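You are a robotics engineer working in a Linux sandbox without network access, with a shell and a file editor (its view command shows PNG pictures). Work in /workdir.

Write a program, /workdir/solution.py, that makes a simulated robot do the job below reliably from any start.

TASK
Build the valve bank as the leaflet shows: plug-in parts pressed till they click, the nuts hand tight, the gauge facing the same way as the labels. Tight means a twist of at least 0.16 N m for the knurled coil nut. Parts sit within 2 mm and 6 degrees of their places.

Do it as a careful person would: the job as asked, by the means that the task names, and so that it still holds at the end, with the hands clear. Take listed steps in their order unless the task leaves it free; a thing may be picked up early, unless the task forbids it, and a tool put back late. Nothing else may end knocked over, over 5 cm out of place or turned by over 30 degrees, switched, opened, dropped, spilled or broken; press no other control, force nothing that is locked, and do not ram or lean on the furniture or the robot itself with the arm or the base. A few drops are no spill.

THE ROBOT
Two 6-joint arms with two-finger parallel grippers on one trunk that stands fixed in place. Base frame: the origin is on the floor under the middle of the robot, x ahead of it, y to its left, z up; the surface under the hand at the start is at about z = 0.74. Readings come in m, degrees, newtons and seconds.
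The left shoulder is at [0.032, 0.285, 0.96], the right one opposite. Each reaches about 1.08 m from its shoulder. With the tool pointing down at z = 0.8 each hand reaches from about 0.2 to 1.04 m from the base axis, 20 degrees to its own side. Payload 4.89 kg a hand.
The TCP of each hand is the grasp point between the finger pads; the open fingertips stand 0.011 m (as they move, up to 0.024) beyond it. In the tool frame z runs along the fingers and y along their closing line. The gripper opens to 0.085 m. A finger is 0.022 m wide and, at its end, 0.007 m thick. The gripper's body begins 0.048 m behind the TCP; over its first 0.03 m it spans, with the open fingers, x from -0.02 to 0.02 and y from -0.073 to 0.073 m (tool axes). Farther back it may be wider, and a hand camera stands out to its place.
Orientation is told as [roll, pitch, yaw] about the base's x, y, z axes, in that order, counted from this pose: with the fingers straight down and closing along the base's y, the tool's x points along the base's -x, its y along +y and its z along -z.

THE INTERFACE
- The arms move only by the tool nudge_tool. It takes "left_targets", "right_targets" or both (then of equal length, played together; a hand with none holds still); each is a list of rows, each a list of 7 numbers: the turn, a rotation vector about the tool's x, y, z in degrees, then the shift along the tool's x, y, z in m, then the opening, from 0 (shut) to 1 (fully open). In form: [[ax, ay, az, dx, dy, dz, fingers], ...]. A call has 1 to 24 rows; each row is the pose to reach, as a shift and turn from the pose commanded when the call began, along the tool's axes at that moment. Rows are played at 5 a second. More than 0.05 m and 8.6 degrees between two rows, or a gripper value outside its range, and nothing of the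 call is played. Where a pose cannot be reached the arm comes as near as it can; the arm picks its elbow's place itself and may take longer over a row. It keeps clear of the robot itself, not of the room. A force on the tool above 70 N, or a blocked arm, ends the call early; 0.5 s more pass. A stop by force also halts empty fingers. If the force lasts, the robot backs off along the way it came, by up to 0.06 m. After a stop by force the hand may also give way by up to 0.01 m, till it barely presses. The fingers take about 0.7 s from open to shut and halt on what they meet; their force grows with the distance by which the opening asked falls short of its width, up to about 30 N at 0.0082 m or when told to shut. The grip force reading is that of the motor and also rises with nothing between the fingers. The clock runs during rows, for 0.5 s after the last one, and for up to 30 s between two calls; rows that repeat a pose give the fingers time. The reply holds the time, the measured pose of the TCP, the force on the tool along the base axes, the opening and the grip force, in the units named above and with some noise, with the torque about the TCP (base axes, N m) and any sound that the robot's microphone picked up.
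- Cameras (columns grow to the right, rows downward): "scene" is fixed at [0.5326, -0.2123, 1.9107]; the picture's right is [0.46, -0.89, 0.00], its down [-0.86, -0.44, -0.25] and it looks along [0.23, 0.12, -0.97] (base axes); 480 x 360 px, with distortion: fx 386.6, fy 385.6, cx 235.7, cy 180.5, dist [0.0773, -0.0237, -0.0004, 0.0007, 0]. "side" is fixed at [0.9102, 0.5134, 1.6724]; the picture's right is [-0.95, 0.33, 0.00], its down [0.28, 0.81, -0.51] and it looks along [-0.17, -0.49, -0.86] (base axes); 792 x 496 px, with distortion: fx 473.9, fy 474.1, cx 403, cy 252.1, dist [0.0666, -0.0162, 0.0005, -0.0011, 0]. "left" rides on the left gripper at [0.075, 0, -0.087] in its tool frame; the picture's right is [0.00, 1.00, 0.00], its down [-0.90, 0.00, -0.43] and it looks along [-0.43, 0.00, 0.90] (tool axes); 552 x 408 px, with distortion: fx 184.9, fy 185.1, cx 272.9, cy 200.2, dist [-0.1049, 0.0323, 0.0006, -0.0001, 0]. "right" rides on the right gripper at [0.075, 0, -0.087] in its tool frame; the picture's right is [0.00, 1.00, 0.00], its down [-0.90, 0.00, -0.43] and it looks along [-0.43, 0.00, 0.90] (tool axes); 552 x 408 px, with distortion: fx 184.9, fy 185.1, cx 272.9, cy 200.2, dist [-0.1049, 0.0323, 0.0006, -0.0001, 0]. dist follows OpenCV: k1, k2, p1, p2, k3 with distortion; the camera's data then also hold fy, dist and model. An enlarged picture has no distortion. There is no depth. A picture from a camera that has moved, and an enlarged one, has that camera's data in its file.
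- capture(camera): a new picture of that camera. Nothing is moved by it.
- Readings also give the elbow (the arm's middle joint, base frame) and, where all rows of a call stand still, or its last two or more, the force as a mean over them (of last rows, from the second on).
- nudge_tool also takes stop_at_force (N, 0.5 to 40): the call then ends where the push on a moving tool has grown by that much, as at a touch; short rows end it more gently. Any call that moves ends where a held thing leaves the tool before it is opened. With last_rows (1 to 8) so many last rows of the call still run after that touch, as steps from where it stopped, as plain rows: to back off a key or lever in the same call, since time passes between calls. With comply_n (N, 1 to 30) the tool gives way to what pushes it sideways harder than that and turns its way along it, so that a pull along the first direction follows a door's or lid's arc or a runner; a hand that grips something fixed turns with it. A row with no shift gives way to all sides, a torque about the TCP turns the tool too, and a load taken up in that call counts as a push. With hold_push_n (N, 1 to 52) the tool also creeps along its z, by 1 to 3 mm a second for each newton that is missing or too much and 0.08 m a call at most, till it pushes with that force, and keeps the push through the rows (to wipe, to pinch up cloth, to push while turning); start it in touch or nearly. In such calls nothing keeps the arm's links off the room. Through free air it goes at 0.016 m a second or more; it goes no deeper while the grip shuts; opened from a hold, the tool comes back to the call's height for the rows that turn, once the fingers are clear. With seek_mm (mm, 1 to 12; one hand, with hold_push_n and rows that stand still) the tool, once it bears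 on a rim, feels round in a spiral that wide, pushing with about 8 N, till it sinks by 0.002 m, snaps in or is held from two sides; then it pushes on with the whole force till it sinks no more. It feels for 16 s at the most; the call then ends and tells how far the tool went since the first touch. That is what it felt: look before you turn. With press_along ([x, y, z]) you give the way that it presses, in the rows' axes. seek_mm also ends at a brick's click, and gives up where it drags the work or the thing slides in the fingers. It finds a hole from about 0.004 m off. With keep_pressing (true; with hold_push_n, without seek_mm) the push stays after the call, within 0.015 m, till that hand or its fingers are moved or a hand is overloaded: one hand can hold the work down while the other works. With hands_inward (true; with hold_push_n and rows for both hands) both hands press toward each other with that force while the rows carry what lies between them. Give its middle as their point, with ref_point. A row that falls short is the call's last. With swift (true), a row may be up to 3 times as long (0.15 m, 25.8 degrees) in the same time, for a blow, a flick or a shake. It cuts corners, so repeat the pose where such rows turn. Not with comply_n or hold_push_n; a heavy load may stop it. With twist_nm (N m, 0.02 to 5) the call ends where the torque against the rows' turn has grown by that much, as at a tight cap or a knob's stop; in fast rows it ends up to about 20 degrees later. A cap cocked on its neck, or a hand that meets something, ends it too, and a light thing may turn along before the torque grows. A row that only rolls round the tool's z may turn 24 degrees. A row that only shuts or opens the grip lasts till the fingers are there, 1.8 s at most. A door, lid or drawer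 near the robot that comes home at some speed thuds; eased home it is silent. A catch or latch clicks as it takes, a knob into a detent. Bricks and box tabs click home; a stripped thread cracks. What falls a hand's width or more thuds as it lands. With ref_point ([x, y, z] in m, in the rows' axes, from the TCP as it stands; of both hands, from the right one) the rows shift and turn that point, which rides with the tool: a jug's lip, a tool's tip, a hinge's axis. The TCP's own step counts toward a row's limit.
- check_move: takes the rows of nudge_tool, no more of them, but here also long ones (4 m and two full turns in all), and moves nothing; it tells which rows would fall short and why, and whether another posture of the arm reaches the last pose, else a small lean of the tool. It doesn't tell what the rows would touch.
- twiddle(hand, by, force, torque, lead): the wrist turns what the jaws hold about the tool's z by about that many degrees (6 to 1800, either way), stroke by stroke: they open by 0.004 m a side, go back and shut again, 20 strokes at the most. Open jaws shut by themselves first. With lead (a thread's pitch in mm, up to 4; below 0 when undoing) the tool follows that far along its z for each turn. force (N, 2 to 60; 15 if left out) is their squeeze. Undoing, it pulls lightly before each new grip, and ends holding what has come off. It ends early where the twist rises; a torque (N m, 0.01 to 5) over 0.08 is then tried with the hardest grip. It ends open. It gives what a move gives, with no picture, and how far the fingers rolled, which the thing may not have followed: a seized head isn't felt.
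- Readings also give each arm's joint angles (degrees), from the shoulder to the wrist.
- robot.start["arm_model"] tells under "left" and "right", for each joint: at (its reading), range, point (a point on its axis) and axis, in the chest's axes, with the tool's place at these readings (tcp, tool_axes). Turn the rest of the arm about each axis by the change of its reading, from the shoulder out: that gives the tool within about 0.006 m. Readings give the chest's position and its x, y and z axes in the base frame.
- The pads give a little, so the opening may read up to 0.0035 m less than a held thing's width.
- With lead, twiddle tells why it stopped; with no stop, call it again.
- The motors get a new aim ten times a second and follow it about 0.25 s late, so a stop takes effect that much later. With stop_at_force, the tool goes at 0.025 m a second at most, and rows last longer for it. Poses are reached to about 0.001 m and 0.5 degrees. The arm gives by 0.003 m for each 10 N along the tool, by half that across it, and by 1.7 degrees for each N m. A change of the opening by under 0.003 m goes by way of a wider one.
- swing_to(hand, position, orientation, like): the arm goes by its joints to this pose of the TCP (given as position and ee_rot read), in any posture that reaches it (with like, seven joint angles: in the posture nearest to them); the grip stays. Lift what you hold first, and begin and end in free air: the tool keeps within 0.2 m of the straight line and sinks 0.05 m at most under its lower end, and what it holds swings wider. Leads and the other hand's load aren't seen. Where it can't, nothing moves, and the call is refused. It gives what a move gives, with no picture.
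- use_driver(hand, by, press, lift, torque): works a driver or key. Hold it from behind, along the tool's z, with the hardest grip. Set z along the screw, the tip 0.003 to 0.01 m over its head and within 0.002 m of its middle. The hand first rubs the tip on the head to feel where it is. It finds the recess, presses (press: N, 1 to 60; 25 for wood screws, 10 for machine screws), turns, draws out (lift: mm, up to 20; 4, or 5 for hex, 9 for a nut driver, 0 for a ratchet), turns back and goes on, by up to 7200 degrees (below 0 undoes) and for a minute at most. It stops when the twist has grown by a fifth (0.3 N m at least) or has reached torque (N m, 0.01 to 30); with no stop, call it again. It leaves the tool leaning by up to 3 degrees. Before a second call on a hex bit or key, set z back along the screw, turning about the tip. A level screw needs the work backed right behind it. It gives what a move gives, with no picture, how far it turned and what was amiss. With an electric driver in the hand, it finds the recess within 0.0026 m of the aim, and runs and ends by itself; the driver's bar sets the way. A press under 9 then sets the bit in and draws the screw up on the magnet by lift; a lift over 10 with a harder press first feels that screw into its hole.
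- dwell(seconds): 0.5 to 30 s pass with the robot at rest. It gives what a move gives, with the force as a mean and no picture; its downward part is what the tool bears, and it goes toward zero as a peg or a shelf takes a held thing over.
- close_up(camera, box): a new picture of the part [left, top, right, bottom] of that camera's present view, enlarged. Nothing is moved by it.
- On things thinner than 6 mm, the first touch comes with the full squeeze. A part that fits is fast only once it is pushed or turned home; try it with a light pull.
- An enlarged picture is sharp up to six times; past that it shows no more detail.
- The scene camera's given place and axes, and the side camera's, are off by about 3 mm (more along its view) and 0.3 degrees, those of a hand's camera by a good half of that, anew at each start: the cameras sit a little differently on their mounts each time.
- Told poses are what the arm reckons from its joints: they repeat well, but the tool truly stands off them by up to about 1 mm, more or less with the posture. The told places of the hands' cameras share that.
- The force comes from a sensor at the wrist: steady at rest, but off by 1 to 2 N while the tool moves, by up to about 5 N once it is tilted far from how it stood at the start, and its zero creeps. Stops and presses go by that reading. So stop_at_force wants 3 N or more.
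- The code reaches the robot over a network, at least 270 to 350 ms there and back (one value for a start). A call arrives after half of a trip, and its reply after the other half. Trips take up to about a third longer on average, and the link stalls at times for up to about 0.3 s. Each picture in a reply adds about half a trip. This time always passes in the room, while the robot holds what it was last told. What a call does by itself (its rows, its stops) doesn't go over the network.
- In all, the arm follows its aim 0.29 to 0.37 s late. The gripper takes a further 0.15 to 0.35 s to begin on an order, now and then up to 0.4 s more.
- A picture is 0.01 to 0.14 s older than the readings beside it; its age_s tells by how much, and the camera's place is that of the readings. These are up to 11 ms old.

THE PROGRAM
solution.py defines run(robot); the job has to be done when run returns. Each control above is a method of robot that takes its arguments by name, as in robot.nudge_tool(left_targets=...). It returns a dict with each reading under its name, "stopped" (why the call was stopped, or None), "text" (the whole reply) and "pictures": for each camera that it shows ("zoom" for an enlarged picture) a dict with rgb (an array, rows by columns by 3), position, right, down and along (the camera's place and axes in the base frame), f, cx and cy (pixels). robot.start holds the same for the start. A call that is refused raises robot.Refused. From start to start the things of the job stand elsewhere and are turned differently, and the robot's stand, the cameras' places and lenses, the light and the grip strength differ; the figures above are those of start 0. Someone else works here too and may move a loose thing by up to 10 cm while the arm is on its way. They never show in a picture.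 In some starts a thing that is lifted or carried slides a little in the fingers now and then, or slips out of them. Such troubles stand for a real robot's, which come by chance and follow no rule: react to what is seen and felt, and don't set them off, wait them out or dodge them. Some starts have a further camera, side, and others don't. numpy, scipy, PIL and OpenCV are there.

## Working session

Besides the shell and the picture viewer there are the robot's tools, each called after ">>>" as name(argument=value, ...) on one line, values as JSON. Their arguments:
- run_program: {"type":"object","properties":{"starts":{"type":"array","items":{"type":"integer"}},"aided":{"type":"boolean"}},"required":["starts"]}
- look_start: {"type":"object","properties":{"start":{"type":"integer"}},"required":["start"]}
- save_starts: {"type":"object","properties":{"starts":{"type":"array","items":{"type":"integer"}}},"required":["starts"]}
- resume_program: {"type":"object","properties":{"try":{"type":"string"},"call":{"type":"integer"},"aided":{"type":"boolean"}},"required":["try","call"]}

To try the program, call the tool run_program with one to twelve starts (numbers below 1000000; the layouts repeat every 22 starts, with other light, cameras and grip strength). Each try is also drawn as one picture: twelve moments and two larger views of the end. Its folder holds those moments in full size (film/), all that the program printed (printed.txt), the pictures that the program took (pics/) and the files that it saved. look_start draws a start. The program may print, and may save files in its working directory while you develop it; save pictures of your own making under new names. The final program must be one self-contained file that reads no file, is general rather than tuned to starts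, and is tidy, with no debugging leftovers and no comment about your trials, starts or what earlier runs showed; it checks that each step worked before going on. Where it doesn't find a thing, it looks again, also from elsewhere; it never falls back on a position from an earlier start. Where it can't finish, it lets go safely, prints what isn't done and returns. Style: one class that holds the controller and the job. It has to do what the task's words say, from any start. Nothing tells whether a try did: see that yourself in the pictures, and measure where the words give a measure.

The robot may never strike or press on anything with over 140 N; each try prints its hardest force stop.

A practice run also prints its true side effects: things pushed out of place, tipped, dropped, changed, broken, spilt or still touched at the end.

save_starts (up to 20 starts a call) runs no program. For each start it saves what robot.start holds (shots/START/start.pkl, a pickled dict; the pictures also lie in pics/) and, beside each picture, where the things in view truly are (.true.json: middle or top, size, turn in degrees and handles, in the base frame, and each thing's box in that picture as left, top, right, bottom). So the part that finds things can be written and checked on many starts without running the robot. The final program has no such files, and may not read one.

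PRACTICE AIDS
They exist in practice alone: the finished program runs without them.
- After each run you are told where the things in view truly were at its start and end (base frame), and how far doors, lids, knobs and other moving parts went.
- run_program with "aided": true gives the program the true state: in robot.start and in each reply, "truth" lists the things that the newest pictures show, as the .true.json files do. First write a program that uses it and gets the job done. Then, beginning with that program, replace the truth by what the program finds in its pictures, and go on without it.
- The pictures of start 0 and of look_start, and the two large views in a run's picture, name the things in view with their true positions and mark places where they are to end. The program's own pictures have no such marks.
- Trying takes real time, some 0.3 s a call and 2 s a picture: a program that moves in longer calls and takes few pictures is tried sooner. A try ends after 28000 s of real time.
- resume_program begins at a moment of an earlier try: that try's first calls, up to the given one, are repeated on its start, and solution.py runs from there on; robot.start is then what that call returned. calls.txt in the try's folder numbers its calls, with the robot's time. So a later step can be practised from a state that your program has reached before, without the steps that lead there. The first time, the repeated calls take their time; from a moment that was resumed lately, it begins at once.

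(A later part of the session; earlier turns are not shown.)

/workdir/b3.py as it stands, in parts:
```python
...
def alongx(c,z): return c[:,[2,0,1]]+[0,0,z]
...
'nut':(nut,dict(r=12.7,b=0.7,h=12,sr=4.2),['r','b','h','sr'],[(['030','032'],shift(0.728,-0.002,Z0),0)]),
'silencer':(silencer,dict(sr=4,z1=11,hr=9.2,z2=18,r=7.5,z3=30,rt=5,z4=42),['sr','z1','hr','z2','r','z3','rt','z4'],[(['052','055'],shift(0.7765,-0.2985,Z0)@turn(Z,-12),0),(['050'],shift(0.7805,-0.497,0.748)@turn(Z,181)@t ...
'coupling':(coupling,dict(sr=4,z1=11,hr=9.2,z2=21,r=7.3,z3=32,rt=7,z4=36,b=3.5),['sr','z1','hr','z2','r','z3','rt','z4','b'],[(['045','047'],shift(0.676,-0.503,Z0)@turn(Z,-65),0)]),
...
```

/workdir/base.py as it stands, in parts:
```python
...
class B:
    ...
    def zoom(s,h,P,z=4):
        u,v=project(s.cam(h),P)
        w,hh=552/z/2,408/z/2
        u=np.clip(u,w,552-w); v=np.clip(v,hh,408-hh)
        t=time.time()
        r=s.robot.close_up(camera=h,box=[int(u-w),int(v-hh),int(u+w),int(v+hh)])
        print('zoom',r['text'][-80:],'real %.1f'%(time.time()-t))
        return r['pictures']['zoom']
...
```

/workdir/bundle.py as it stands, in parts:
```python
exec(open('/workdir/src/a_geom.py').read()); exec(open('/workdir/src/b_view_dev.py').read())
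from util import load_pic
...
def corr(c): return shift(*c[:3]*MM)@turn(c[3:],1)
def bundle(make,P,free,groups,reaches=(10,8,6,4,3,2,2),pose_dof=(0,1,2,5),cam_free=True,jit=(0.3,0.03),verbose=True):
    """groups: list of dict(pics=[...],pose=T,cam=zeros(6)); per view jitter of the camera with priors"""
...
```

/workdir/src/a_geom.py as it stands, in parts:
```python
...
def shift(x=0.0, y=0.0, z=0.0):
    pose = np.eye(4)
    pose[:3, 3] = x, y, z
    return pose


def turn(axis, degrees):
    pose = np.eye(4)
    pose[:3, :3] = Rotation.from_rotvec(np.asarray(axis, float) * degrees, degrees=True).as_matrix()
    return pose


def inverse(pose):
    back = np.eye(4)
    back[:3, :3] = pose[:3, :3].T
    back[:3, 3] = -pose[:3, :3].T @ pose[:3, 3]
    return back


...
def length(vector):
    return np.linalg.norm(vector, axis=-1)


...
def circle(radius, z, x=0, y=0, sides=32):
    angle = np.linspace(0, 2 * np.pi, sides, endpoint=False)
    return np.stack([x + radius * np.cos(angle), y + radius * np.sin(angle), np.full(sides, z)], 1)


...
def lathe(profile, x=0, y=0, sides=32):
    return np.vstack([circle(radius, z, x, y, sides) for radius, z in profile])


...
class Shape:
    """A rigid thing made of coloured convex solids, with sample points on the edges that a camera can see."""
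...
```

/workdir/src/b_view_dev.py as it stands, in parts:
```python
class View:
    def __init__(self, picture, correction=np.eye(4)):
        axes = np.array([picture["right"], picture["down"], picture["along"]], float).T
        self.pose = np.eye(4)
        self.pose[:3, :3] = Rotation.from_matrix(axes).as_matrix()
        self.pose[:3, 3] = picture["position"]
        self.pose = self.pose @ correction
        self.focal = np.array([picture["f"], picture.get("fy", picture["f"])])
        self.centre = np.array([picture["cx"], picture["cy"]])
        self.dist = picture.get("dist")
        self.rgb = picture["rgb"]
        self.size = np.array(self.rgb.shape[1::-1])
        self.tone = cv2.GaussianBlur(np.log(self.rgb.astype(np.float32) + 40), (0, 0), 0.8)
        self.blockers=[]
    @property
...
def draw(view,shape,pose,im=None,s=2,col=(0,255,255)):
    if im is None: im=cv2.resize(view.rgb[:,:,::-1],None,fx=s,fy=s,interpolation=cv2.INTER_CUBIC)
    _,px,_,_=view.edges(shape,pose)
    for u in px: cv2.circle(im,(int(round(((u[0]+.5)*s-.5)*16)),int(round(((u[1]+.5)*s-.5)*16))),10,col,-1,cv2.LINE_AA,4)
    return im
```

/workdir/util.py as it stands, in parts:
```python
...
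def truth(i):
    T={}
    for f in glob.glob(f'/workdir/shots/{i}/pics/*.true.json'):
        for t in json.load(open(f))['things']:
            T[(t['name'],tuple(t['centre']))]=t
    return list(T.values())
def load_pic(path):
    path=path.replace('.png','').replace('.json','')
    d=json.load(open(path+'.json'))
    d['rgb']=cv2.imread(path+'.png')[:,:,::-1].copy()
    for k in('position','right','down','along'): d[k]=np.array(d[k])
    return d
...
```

View /workdir/v.png

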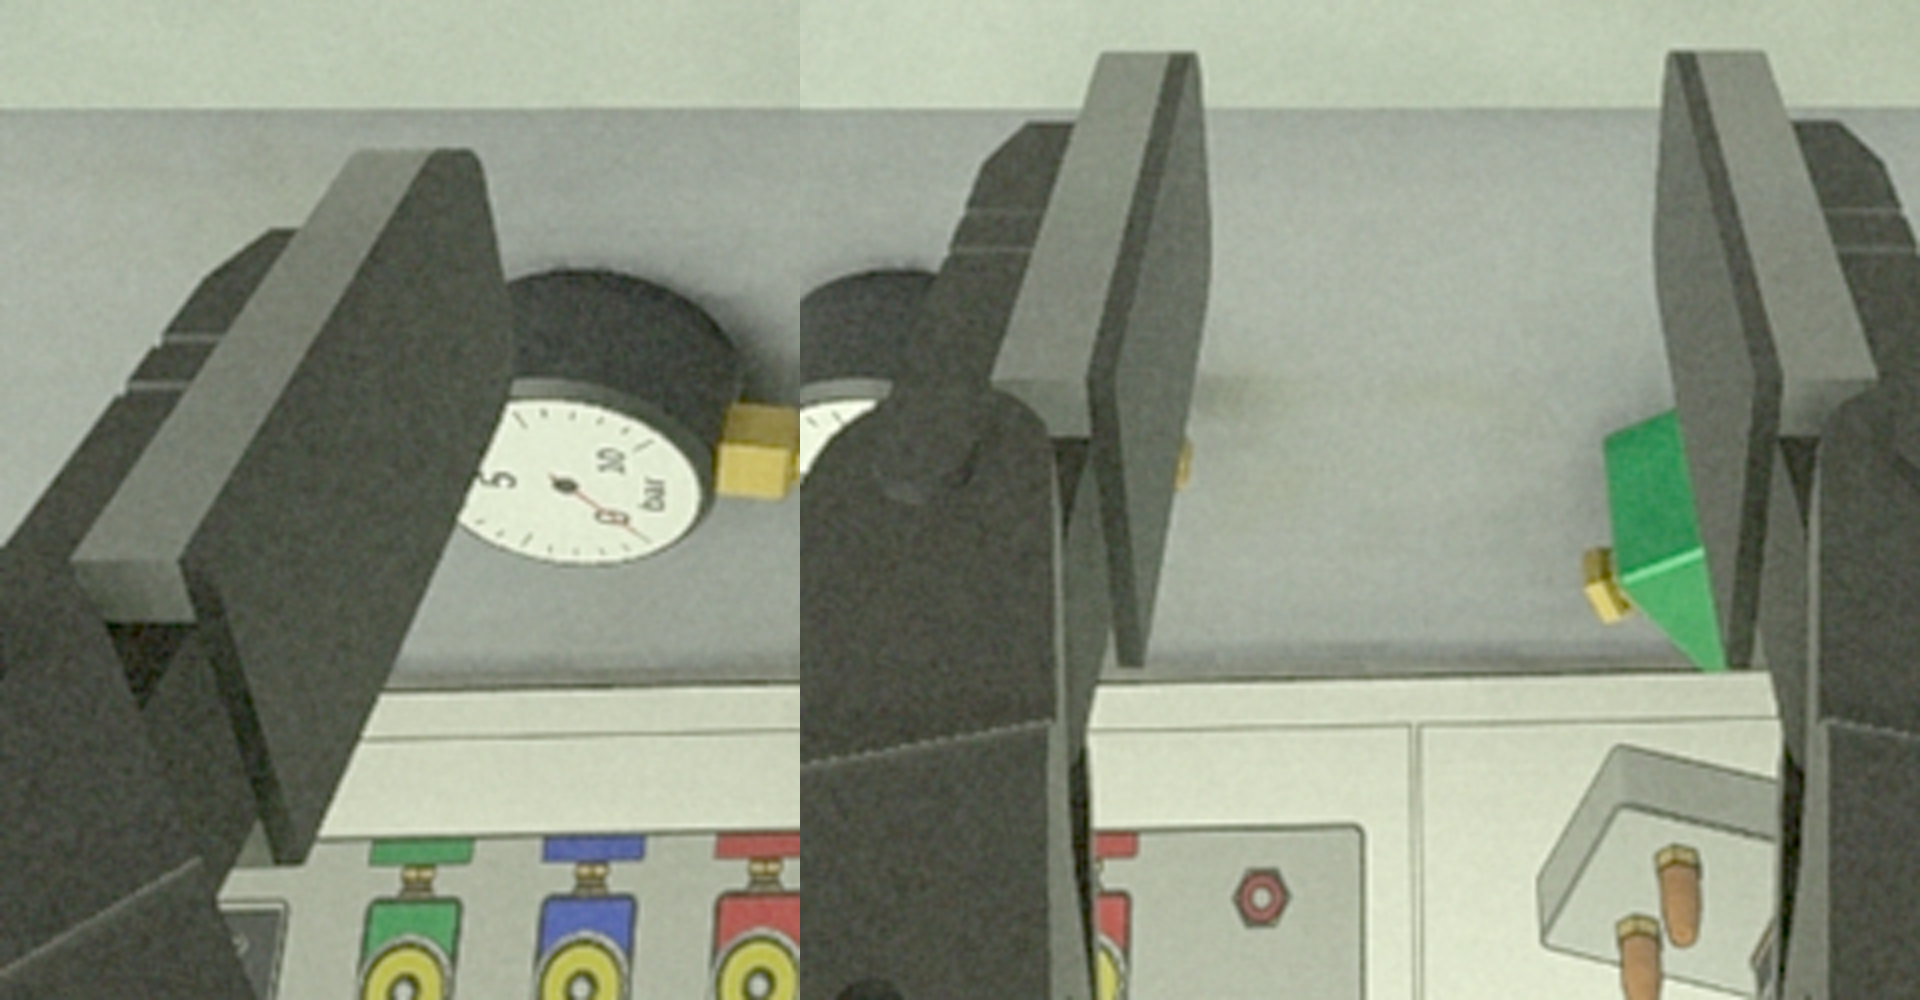

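```bash
cd /workdir && cat > b6.py <<'E'
exec(open('/workdir/bundle.py').read())
np.set_printoptions(precision=2,suppress=True,linewidth=150)
import pickle
cams=pickle.load(open('cams.pkl','rb'))
MOUNT=shift(0.0751,0,-0.0874)@turn(Y,-25.52)@turn(Z,90)
def tip(g): return 11+np.sqrt(57.5**2-(37-(85.4-g)/2)**2)-44
def pads(p):
    g=p['g']/2; t=p['tip']; s=[]
    for k in(-1,1):
        c=np.array([(x,k*y,z) for y in(g,g+p['th']) for sx in(-1,1) for x,z in((sx*11,t-p['L']),(sx*11,t-p['r']),(sx*(11-0.3*p['r']),t-0.3*p['r']),(sx*(11-p['r']),t))])
        s.append(('dark',c))
    return Shape(s,spacing=0.5)
ims=[]
for d,c in zip(('005_start21','005_start3'),cams):
    log=pickle.load(open(f'runs/{d}/log.pkl','rb'))[15:20]
    fs=sorted(glob.glob(f'runs/{d}/pics/*zoom.png'))[15:20]
    for r,f in zip(log,fs):
        pic=load_pic(f); g=r['right_finger_gap']*1000
        T=View(pic).pose@inverse(MOUNT)
        G=[dict(pics=[pic],pose=T.copy(),cam=c,dof=(0,1,2))]
        P=bundle(pads,dict(g=g,tip=tip(g),th=7.3,L=37.5,r=1.5),[],G,reaches=(8,6,4,3,2,2),cam_free=False,verbose=False,jit=(0.001,0.001))
        print(d,g,(inverse(T)@G[0]['pose'])[:3,3]*1000)
        ims.append(draw(G[0]['views'][0],pads(P),G[0]['pose'])[200:700])
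cv2.imwrite('v.png',np.vstack([np.hstack([ims[0],ims[2]]),np.hstack([ims[5],ims[8]])]))
E
python3 b6.py | grep -v '^{'
```

```text
005_start21 85.1 [ 0.06 -0.17 -0.24]
005_start21 59.3 [-0.17 -0.17  0.03]
005_start21 34.4 [-1.66 -0.16  0.13]
005_start21 17.3 [-1.24 -0.18 -0.62]
005_start21 0.0 [-5.06  0.7   5.5 ]
005_start3 85.2 [ 0.04 -0.02  0.02]
005_start3 59.2 [ 0.09 -0.05 -0.03]
005_start3 34.0 [-1.11 -0.07 -0.87]
005_start3 17.3 [-1.83 -0.06  0.37]
005_start3 0.0 [-5.34 -0.69  6.09]
```

View /workdir/v.png

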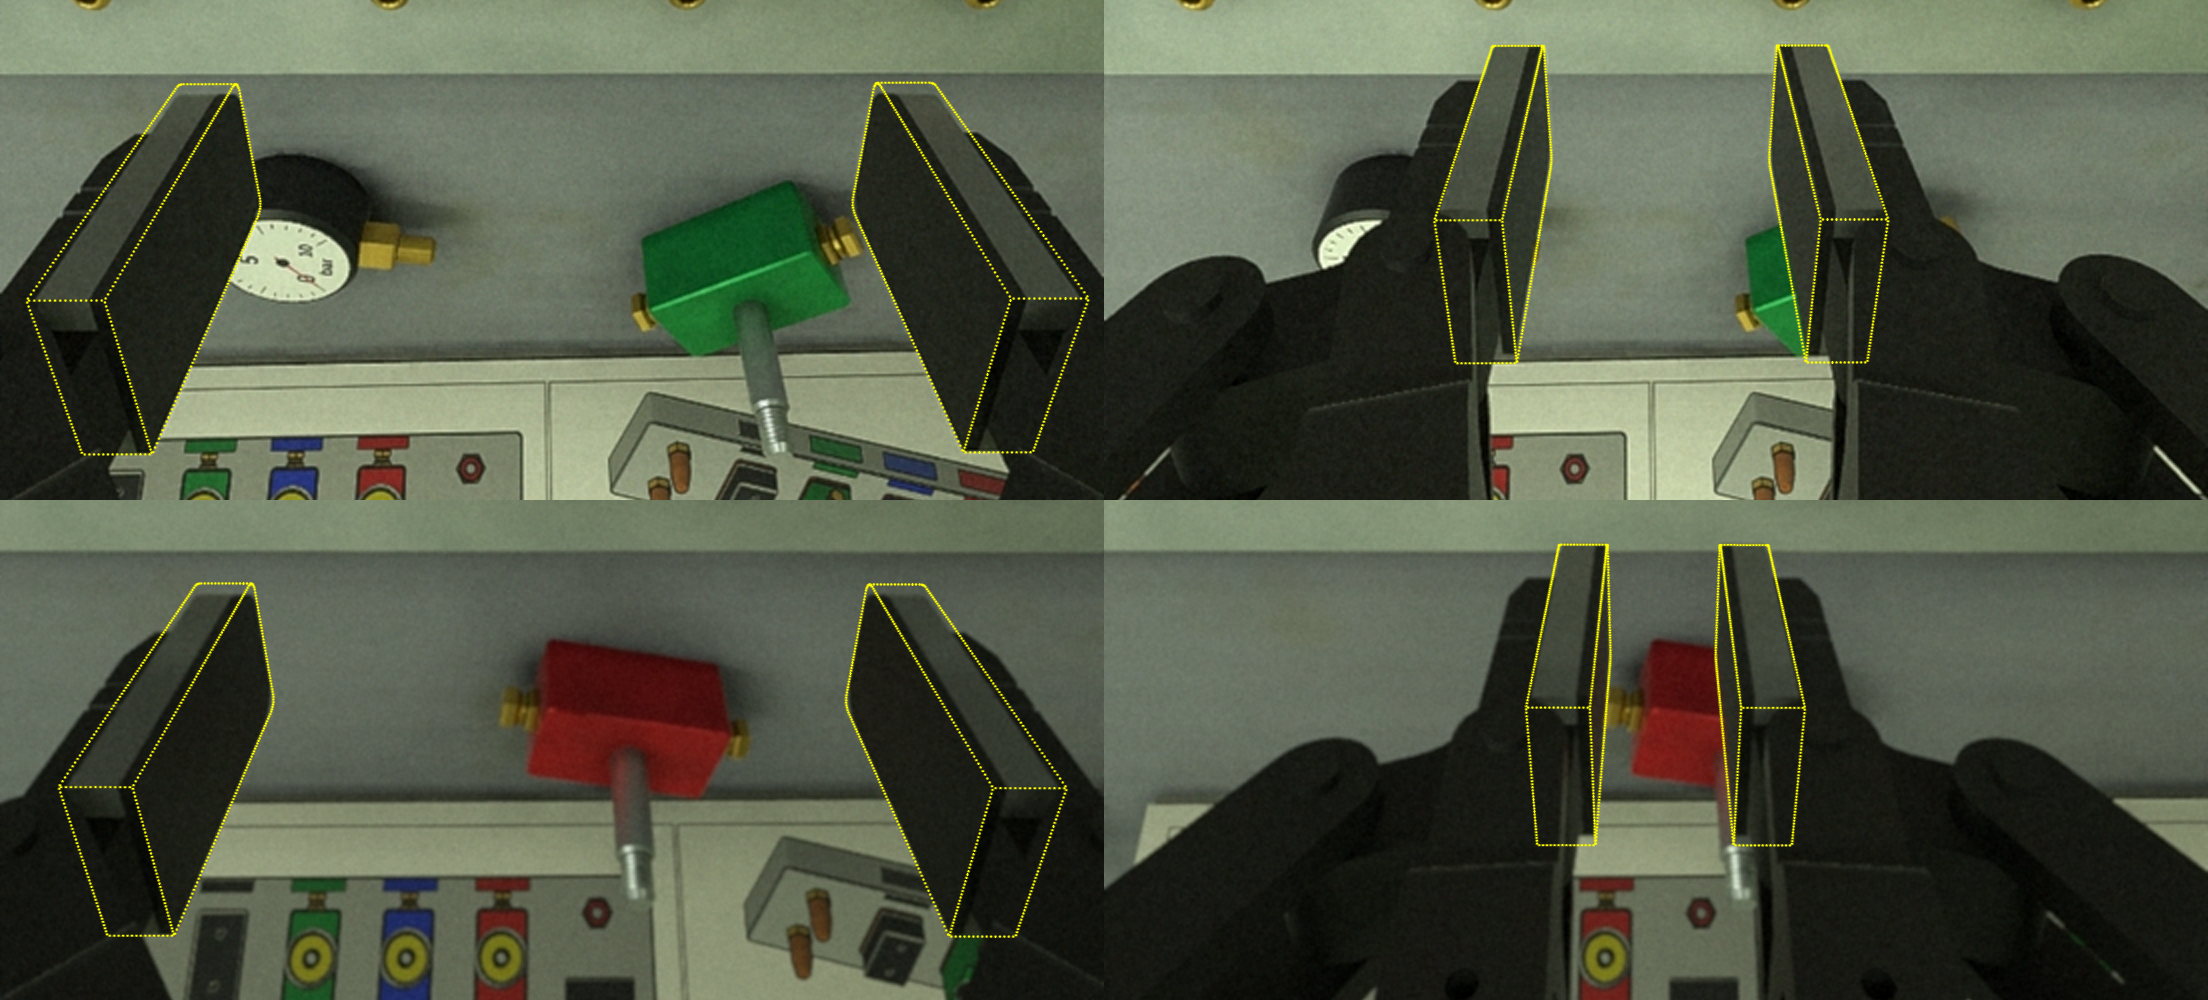

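```bash
cd /workdir && cat > b6.py <<'E'
exec(open('/workdir/bundle.py').read())
np.set_printoptions(precision=2,suppress=True,linewidth=150)
import pickle
cams=pickle.load(open('cams.pkl','rb'))
MOUNT=shift(0.0751,0,-0.0874)@turn(Y,-25.52)@turn(Z,90)
def tip(g): return 11+np.sqrt(57.5**2-(37-(85.4-g)/2)**2)-44
def pads(p):
    g=p['g']/2; t=p['tip']; s=[]; r=p['r']
    for k in(-1,1):
        prof=[(11,t-p['L'])]+[(11-r+r*np.cos(a),t-r+r*np.sin(a)) for a in np.radians([0,22,45,68,90])]
        c=np.array([(sx*x,k*y,z) for y in(g,g+p['th']) for sx in(-1,1) for x,z in prof])
        s.append(('dark',c))
    return Shape(s,spacing=0.5)
ims=[]
for d,c in zip(('005_start21','005_start3'),cams):
    log=pickle.load(open(f'runs/{d}/log.pkl','rb'))[15:19]
    fs=sorted(glob.glob(f'runs/{d}/pics/*zoom.png'))[15:19]
    for r,f in zip(log,fs):
        pic=load_pic(f); g=r['right_finger_gap']*1000
        T=View(pic).pose@inverse(MOUNT)
        G=[dict(pics=[pic],pose=T.copy(),cam=c,dof=(1,))]
        print(d,g,tip(g))
        P=bundle(pads,dict(g=g,tip=tip(g),th=7.3,L=37.5,r=4),['g','tip','th','L','r'],G,reaches=(4,3,2,2),cam_free=False,verbose=False,jit=(0.001,0.001))
        ims.append(draw(G[0]['views'][0],pads(P),G[0]['pose'])[200:700])
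cv2.imwrite('v.png',np.vstack([np.hstack([ims[0],ims[2]]),np.hstack([ims[5],ims[7]])]))
E
python3 b6.py; sed -i 's/shift(0.7765,-0.2985,Z0)@turn(Z,-12)/shift(0.767,-0.292,Z0)@turn(Z,0)/; s/shift(0.7805,-0.497,0.748)@turn(Z,181)/shift(0.787,-0.517,0.748)@turn(Z,90)/; s/alt=1/alt=0/' b3.py; cat > b7.py <<'E'
exec(open('/workdir/bundle.py').read())
import pickle
cams=pickle.load(open('cams.pkl','rb'))
d='runs/004_start21/pics/'
def ray(n,uv):
    v=View(load_pic(d+n+'_zoom'),corr(cams[0])); r=v.pose[:3,:3]@np.array([*((np.array(uv)*552/384-v.centre)/v.focal),1]); return v.eye,r
def at(n,uv,z):
    e,r=ray(n,uv); return e+r*(z-e[2])/r[2]
print(at('050',(152,156),0.748),at('050',(338,163),0.748),at('052',(222,52),0.7405),at('055',(222,78),0.783))
E
python3 b7.py
```

```text
005_start21 85.1 11.139862935899565
{'g': 85.28, 'tip': 10.98, 'th': 6.53, 'L': 37.45, 'r': 5.13}
005_start21 59.3 19.274730989264782
{'g': 59.23, 'tip': 19.01, 'th': 6.59, 'L': 37.3, 'r': 4.81}
005_start21 34.4 23.338264084013105
{'g': 34.27, 'tip': 23.02, 'th': 6.6, 'L': 37.32, 'r': 4.77}
005_start21 17.3 24.424276225303885
{'g': 17.3, 'tip': 23.59, 'th': 6.59, 'L': 36.8, 'r': 4.05}
005_start3 85.2 11.098072520236073
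{'g': 85.4, 'tip': 11.09, 'th': 6.51, 'L': 37.3, 'r': 5.26}
005_start3 59.2 19.297609888024517
{'g': 59.31, 'tip': 19.12, 'th': 6.56, 'L': 37.21, 'r': 5.18}
005_start3 34.0 23.378719389500148
{'g': 34.31, 'tip': 23.02, 'th': 6.59, 'L': 37.09, 'r': 4.73}
005_start3 17.3 24.424276225303885
{'g': 17.3, 'tip': 23.53, 'th': 6.61, 'L': 36.5, 'r': 4.02}
[ 0.77204244 -0.49592948  0.748     ] [ 0.7286979  -0.49426796  0.748     ] [ 0.76634909 -0.29181773  0.7405    ] [ 0.76570858 -0.29334039  0.783     ]
```

```bash
cd /workdir && sed -i 's/shift(0.767,-0.292,Z0)@turn(Z,0)/shift(0.766,-0.2925,Z0)@turn(Z,0)/; s/shift(0.787,-0.517,0.748)@turn(Z,90)/shift(0.772,-0.4959,0.748)@turn(Z,178)/' b3.py; python3 b3.py silencer gauge coupling
```

```text
silencer
{'sr': 4.0, 'z1': 11.0, 'hr': 9.2, 'z2': 18.0, 'r': 7.5, 'z3': 30.0, 'rt': 5.0, 'z4': 42.0}
{'sr': 4.03, 'z1': 11.12, 'hr': 8.95, 'z2': 17.92, 'r': 7.45, 'z3': 30.2, 'rt': 5.1, 'z4': 42.85}
[ 0.7658 -0.2921  0.7411] [ 0.      0.     16.4089]
[ 0.7723 -0.4958  0.748 ] [ 72.8049 -67.2306 -77.2735]
gauge
{'sr': 4.0, 'z1': 11.0, 'hr': 7.5, 'z2': 22.0, 'r': 21.0, 'b': 1.0, 't': 11.0, 'zc': 42.0, 'fr': 19.0, 'alt': 0.0}
{'sr': 3.04, 'z1': 11.95, 'hr': 7.2, 'z2': 22.0, 'r': 20.93, 'b': 2.34, 't': 11.72, 'zc': 42.93, 'fr': 18.58, 'alt': 0.0}
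[ 0.9813 -0.1992  0.7513] [ 79.6414  61.9447 -79.6414]
coupling
{'sr': 4.0, 'z1': 11.0, 'hr': 9.2, 'z2': 21.0, 'r': 7.3, 'z3': 32.0, 'rt': 7.0, 'z4': 36.0, 'b': 3.5}
{'sr': 3.88, 'z1': 11.33, 'hr': 9.43, 'z2': 19.48, 'r': 7.12, 'z3': 32.09, 'rt': 6.99, 'z4': 35.52, 'b': 3.12}
[ 0.676  -0.501   0.7409] [  0.      -0.     -64.8507]
```

View /workdir/v.png

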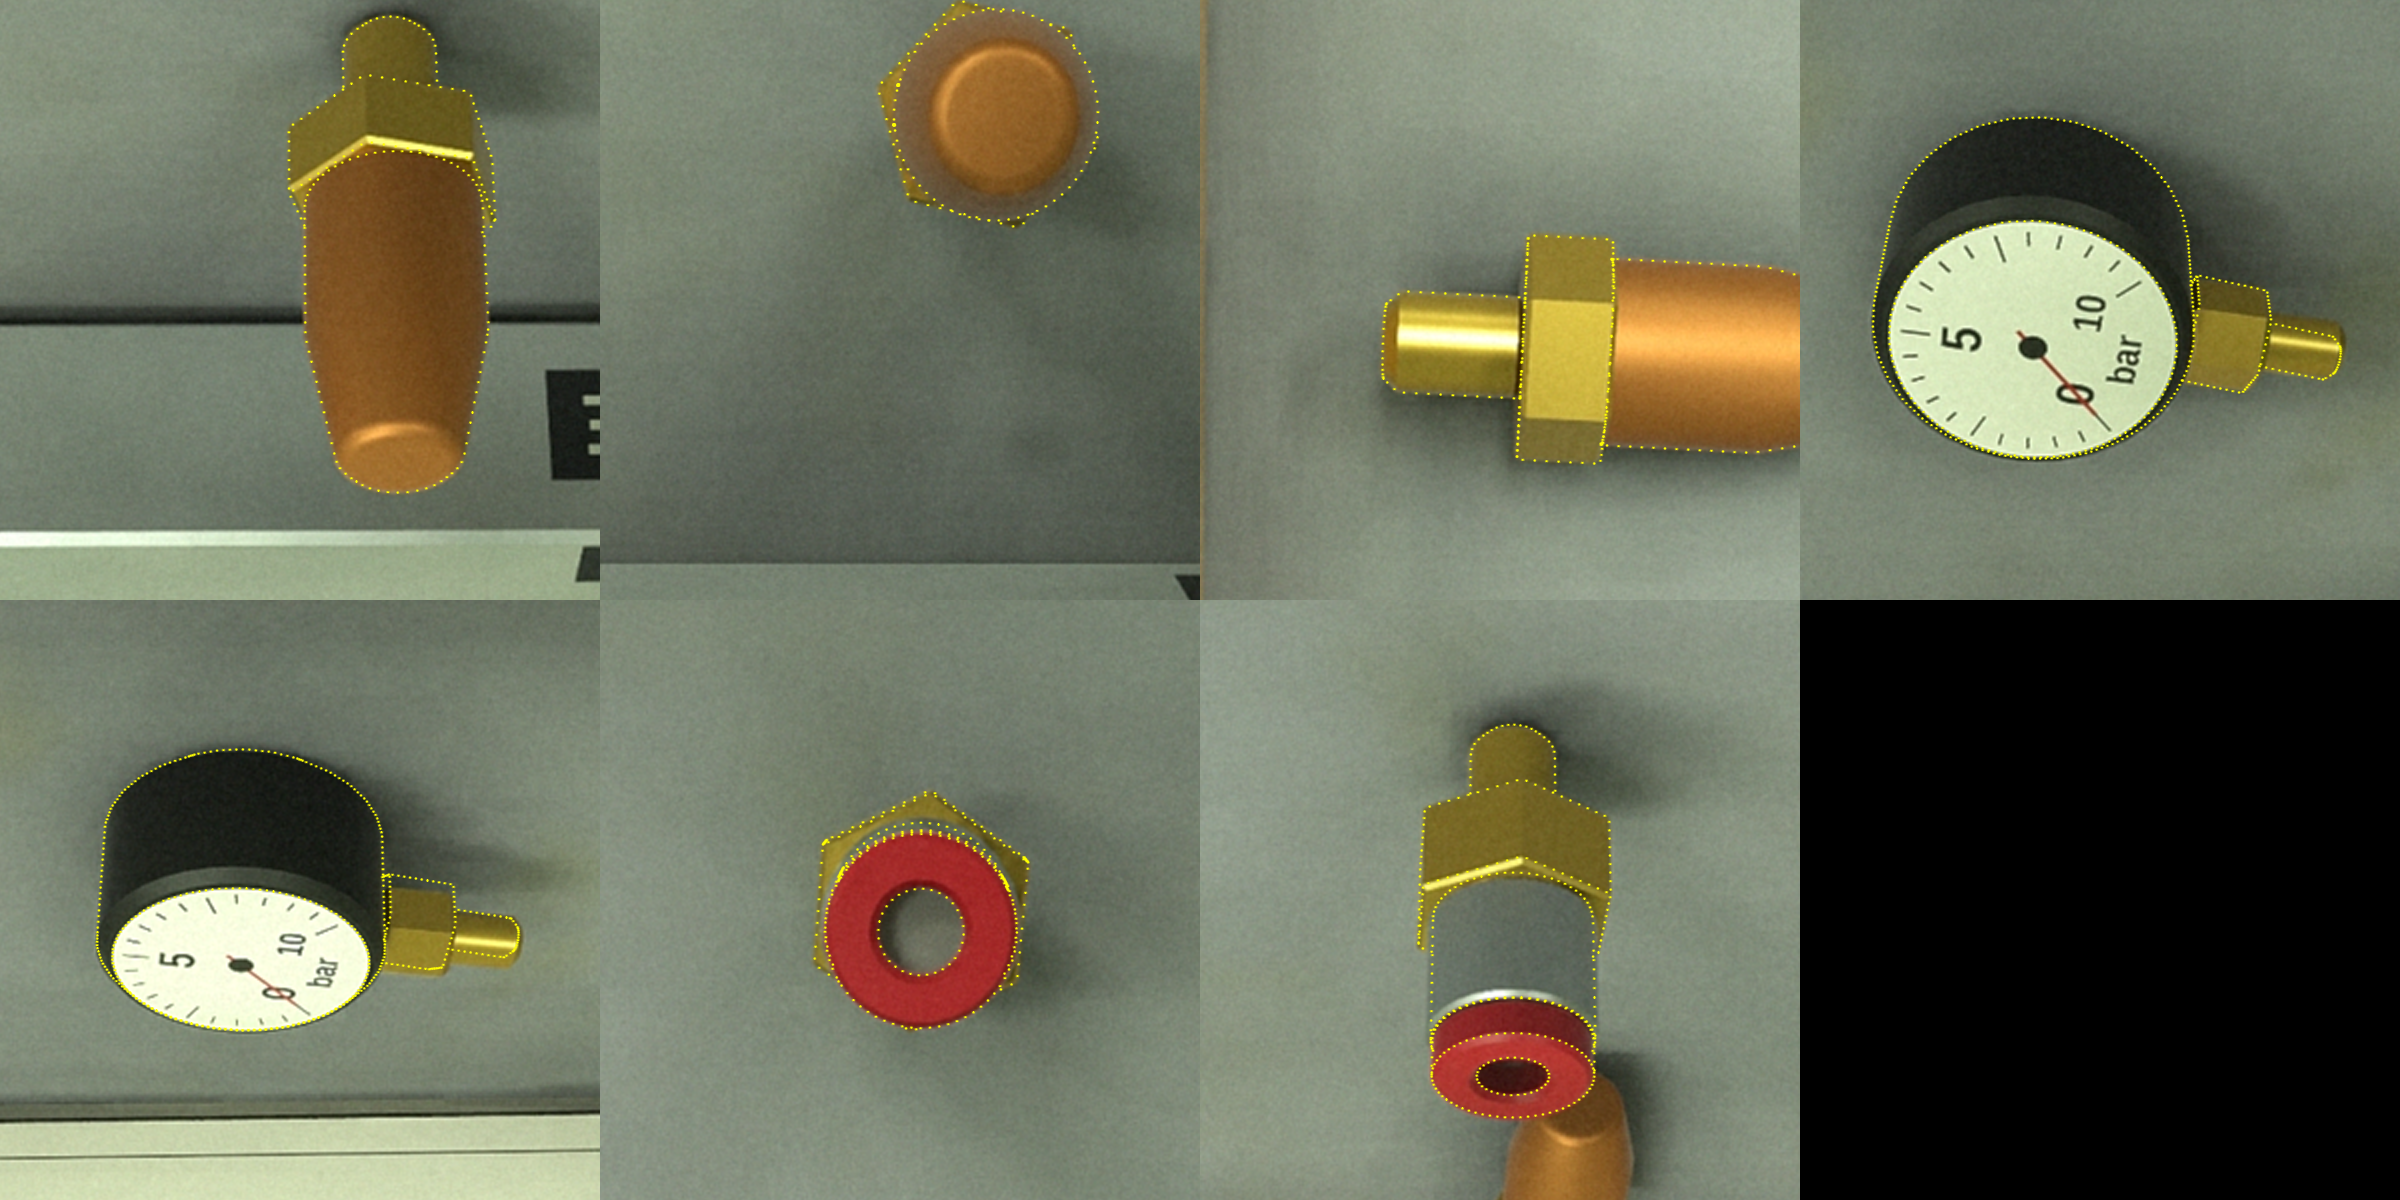

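```bash
cd /workdir && python3 -c "
from util import *
print([t for t in truth(3) if 'gauge' in t['name']])"; cat > b8.py <<'E'
src=open('b3.py').read()
exec(src[:src.index('ims=[]')])
def gauge(p): return Shape([('brass',lathe([(p['sr']-1,0),(p['sr'],1.2),(p['sr'],p['z1'])],p['ox'])),('brass',lathe([(p['hr'],p['z1']),(p['hr'],p['z2'])],0,p['ox'],sides=6)[:,[1,0,2]]),('dark',alongx(lathe([(p['r']-p['b'],-p['t']),(p['r'],-p['t']+p['b2']),(p['r'],p['t']-p['b3']),(p['r']-p['b3'],p['t'])]),p['zc']))],[alongx(circle(p['fr'],-p['t']-p['e']),p['zc'])[::-1]])
P=dict(sr=3.9,z1=11,hr=7.2,z2=22,r=21,b=1.5,b2=1.5,b3=1,t=11,zc=42,fr=18.6,ox=0,e=0.1)
g0=dict(pics=[load_pic(d+n+'_zoom') for n in('037','040')],pose=shift(0.975,-0.2405,0.7515)@turn(Z,-99)@turn(Y,90)@shift(0,0,-0.042),cam=cams[0],dof=range(6))
from util import truth
t=[t for t in truth(3) if 'gauge' in t['name']][0]
pics=[load_pic(f'runs/005_start3/pics/{n}_zoom') for n in(105,107,110,112)]
vs=[View(p,corr(cams[1])) for p in pics]
def tri(obs):
    A=np.zeros((3,3));b=np.zeros(3)
    for v,uv in obs:
        r=v.pose[:3,:3]@np.array([*((np.array(uv)*552/640-v.centre)/v.focal),1]); r/=length(r); Q=np.eye(3)-np.outer(r,r); A+=Q;b+=Q@v.eye
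    return np.linalg.solve(A,b)
tipp=tri([(vs[0],(303,113)),(vs[1],(301,137)),(vs[2],(195,215)),(vs[3],(442,190))]); face=tri([(vs[1],(421,259)),(vs[2],(314,224))])
print(tipp,face)
zz=(face-tipp); xx=np.cross(zz,Z); xx/=length(xx)
best=[]
for s in(1,-1):
    a=np.radians(14.7)*s; z=Rotation.from_rotvec(np.cross(zz/length(zz),xx)*a).apply(zz/length(zz)); x=np.cross(z,Z); x/=length(x); x*=np.sign(x@(-zz))
    T=np.eye(4); T[:3,:3]=np.stack([x,np.cross(z,x),z],1); T[:3,3]=tipp
    T,q=fit(vs,gauge(P),T,np.eye(6),reaches=(20,15,10,8,6,4,3)); print(q); best.append((q['inl'],T))
g1=dict(pics=pics,pose=max(best,key=lambda b:b[0])[1],cam=cams[1],dof=range(6))
G=[g0,g1]
bundle(gauge,P,[],G,reaches=(10,8,6),cam_free=False,verbose=False,jit=(0.2,0.03))
P=bundle(gauge,P,['z1','hr','r','t','zc','fr','ox','b','b3','e'],G,reaches=(6,4,3,3,2,2),cam_free=False,verbose=False,jit=(0.2,0.03))
S=gauge(P); ims=[]
for g in G:
    print(g['pose'])
    for v in g['views']: ims.append(draw(v,S,g['pose'])[110:710,300:1000])
cv2.imwrite('v.png',np.vstack([np.hstack(ims[i:i+3]) for i in range(0,len(ims),3)]))
E
python3 b8.py
```

```text
[{'name': 'manifold gauge', 'centre': [0.714, -0.406, 0.757], 'size': [0.042, 0.022, 0.063], 'yaw': -139.0, 'tilt': 65, 'foot_top_z': [0.724, 0.789]}]
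[ 0.6907 -0.4203  0.7429] [ 0.714  -0.3897  0.7613]
{'n': 1501, 'inl': 0.6912534756541828, 'rms': 0.7081508902427728, 'cover': 0.8381079280479681}
{'n': 1336, 'inl': 0.34603745504927547, 'rms': 1.2282156605552086, 'cover': 0.36601796407185627}
{'sr': 3.9, 'z1': 11.0, 'hr': 7.2, 'z2': 22.0, 'r': 21.0, 'b': 1.5, 'b2': 1.5, 'b3': 1.0, 't': 11.0, 'zc': 42.0, 'fr': 18.6, 'ox': 0.0, 'e': 0.1}
{'sr': 3.9, 'z1': 11.59, 'hr': 7.33, 'z2': 22.0, 'r': 20.85, 'b': 2.09, 'b2': 1.5, 'b3': 0.66, 't': 10.92, 'zc': 42.1, 'fr': 18.61, 'ox': -1.15, 'e': 0.11}
[[-0.0035  0.9827 -0.1853  0.9785]
 [ 0.0015 -0.1853 -0.9827 -0.1995]
 [-1.     -0.0037 -0.0009  0.7522]
 [ 0.      0.      0.      1.    ]]
[[ 0.6523  0.3603  0.6669  0.6932]
 [-0.758   0.3171  0.5701 -0.4223]
 [-0.0061 -0.8773  0.4799  0.7412]
 [ 0.      0.      0.      1.    ]]
```

View /workdir/v.png

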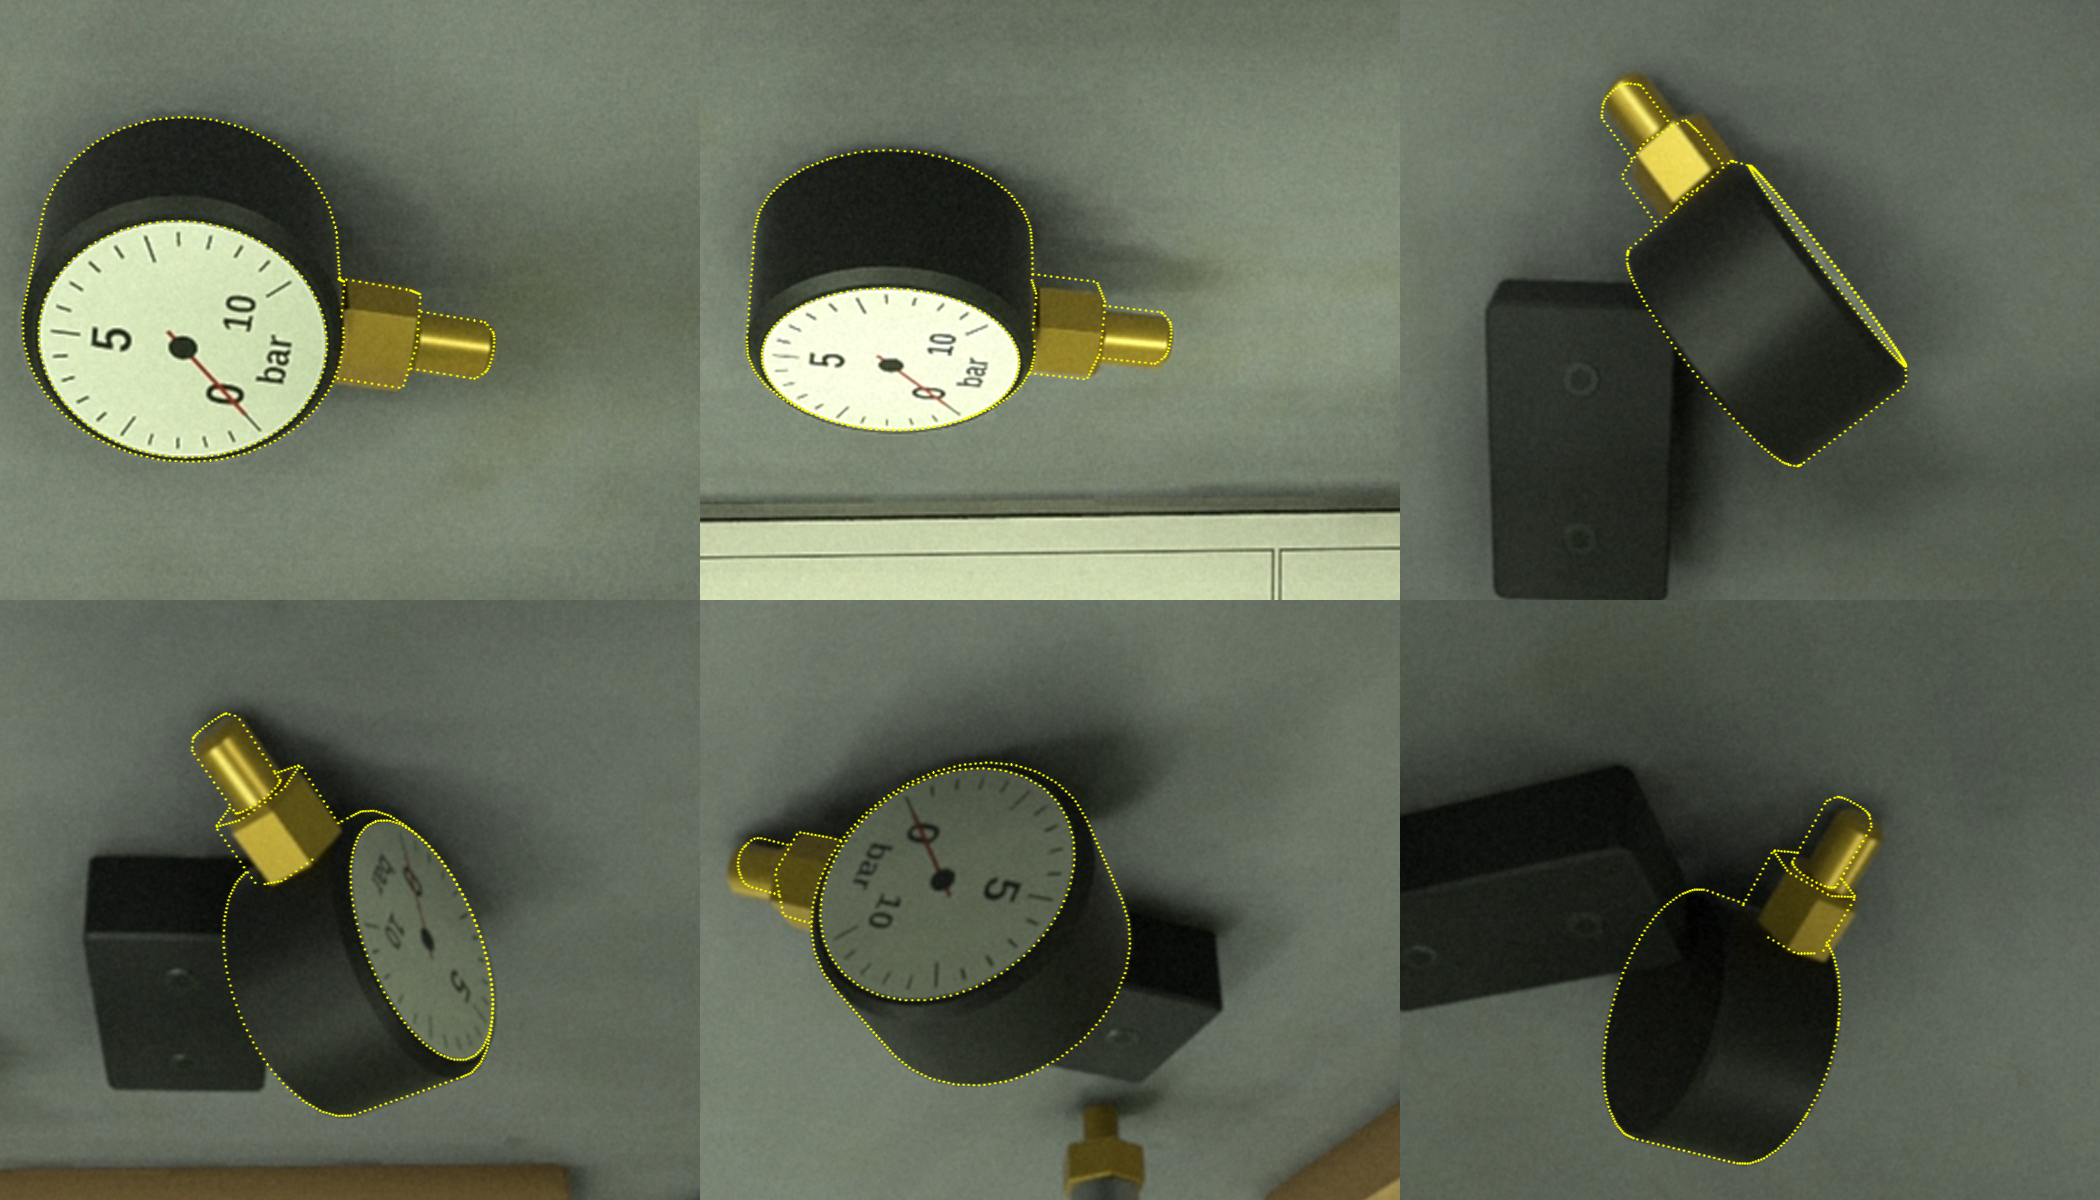

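```bash
cd /workdir && python3 - <<'E'
s=open('src/b_view_dev.py').read()
s=s.replace("        self.blockers=[]","        m=self.tone.mean(2,keepdims=True); self.tone=m*0.8+(self.tone-m)*2.2\n        self.blockers=[]")
open('src/b_view_dev.py','w').write(s)
E
sed -i 's/ox=0,e/ox=-2.5,e/; s/reaches=(10,8,6),cam/reaches=(14,12,10,10,8,6),cam/' b8.py; python3 b8.py
```

```text
[ 0.6907 -0.4203  0.7429] [ 0.714  -0.3897  0.7613]
{'n': 1504, 'inl': 0.6915013854493594, 'rms': 0.7074929989435323, 'cover': 0.9055851063829787}
{'n': 1188, 'inl': 0.3905857512640748, 'rms': 1.10778382912551, 'cover': 0.39225589225589225}
{'sr': 3.9, 'z1': 11.0, 'hr': 7.2, 'z2': 22.0, 'r': 21.0, 'b': 1.5, 'b2': 1.5, 'b3': 1.0, 't': 11.0, 'zc': 42.0, 'fr': 18.6, 'ox': -2.5, 'e': 0.1}
{'sr': 3.9, 'z1': 10.72, 'hr': 6.29, 'z2': 22.0, 'r': 20.86, 'b': 1.95, 'b2': 1.5, 'b3': 0.49, 't': 10.81, 'zc': 41.7, 'fr': 18.62, 'ox': -2.67, 'e': 0.18}
[[-0.0039  0.9875 -0.1577  0.9773]
 [ 0.0006 -0.1577 -0.9875 -0.1997]
 [-1.     -0.004  -0.      0.7521]
 [ 0.      0.      0.      1.    ]]
[[ 0.6518  0.3223  0.6865  0.6927]
 [-0.7583  0.2844  0.5865 -0.4227]
 [-0.0063 -0.9029  0.4298  0.7435]
 [ 0.      0.      0.      1.    ]]
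```

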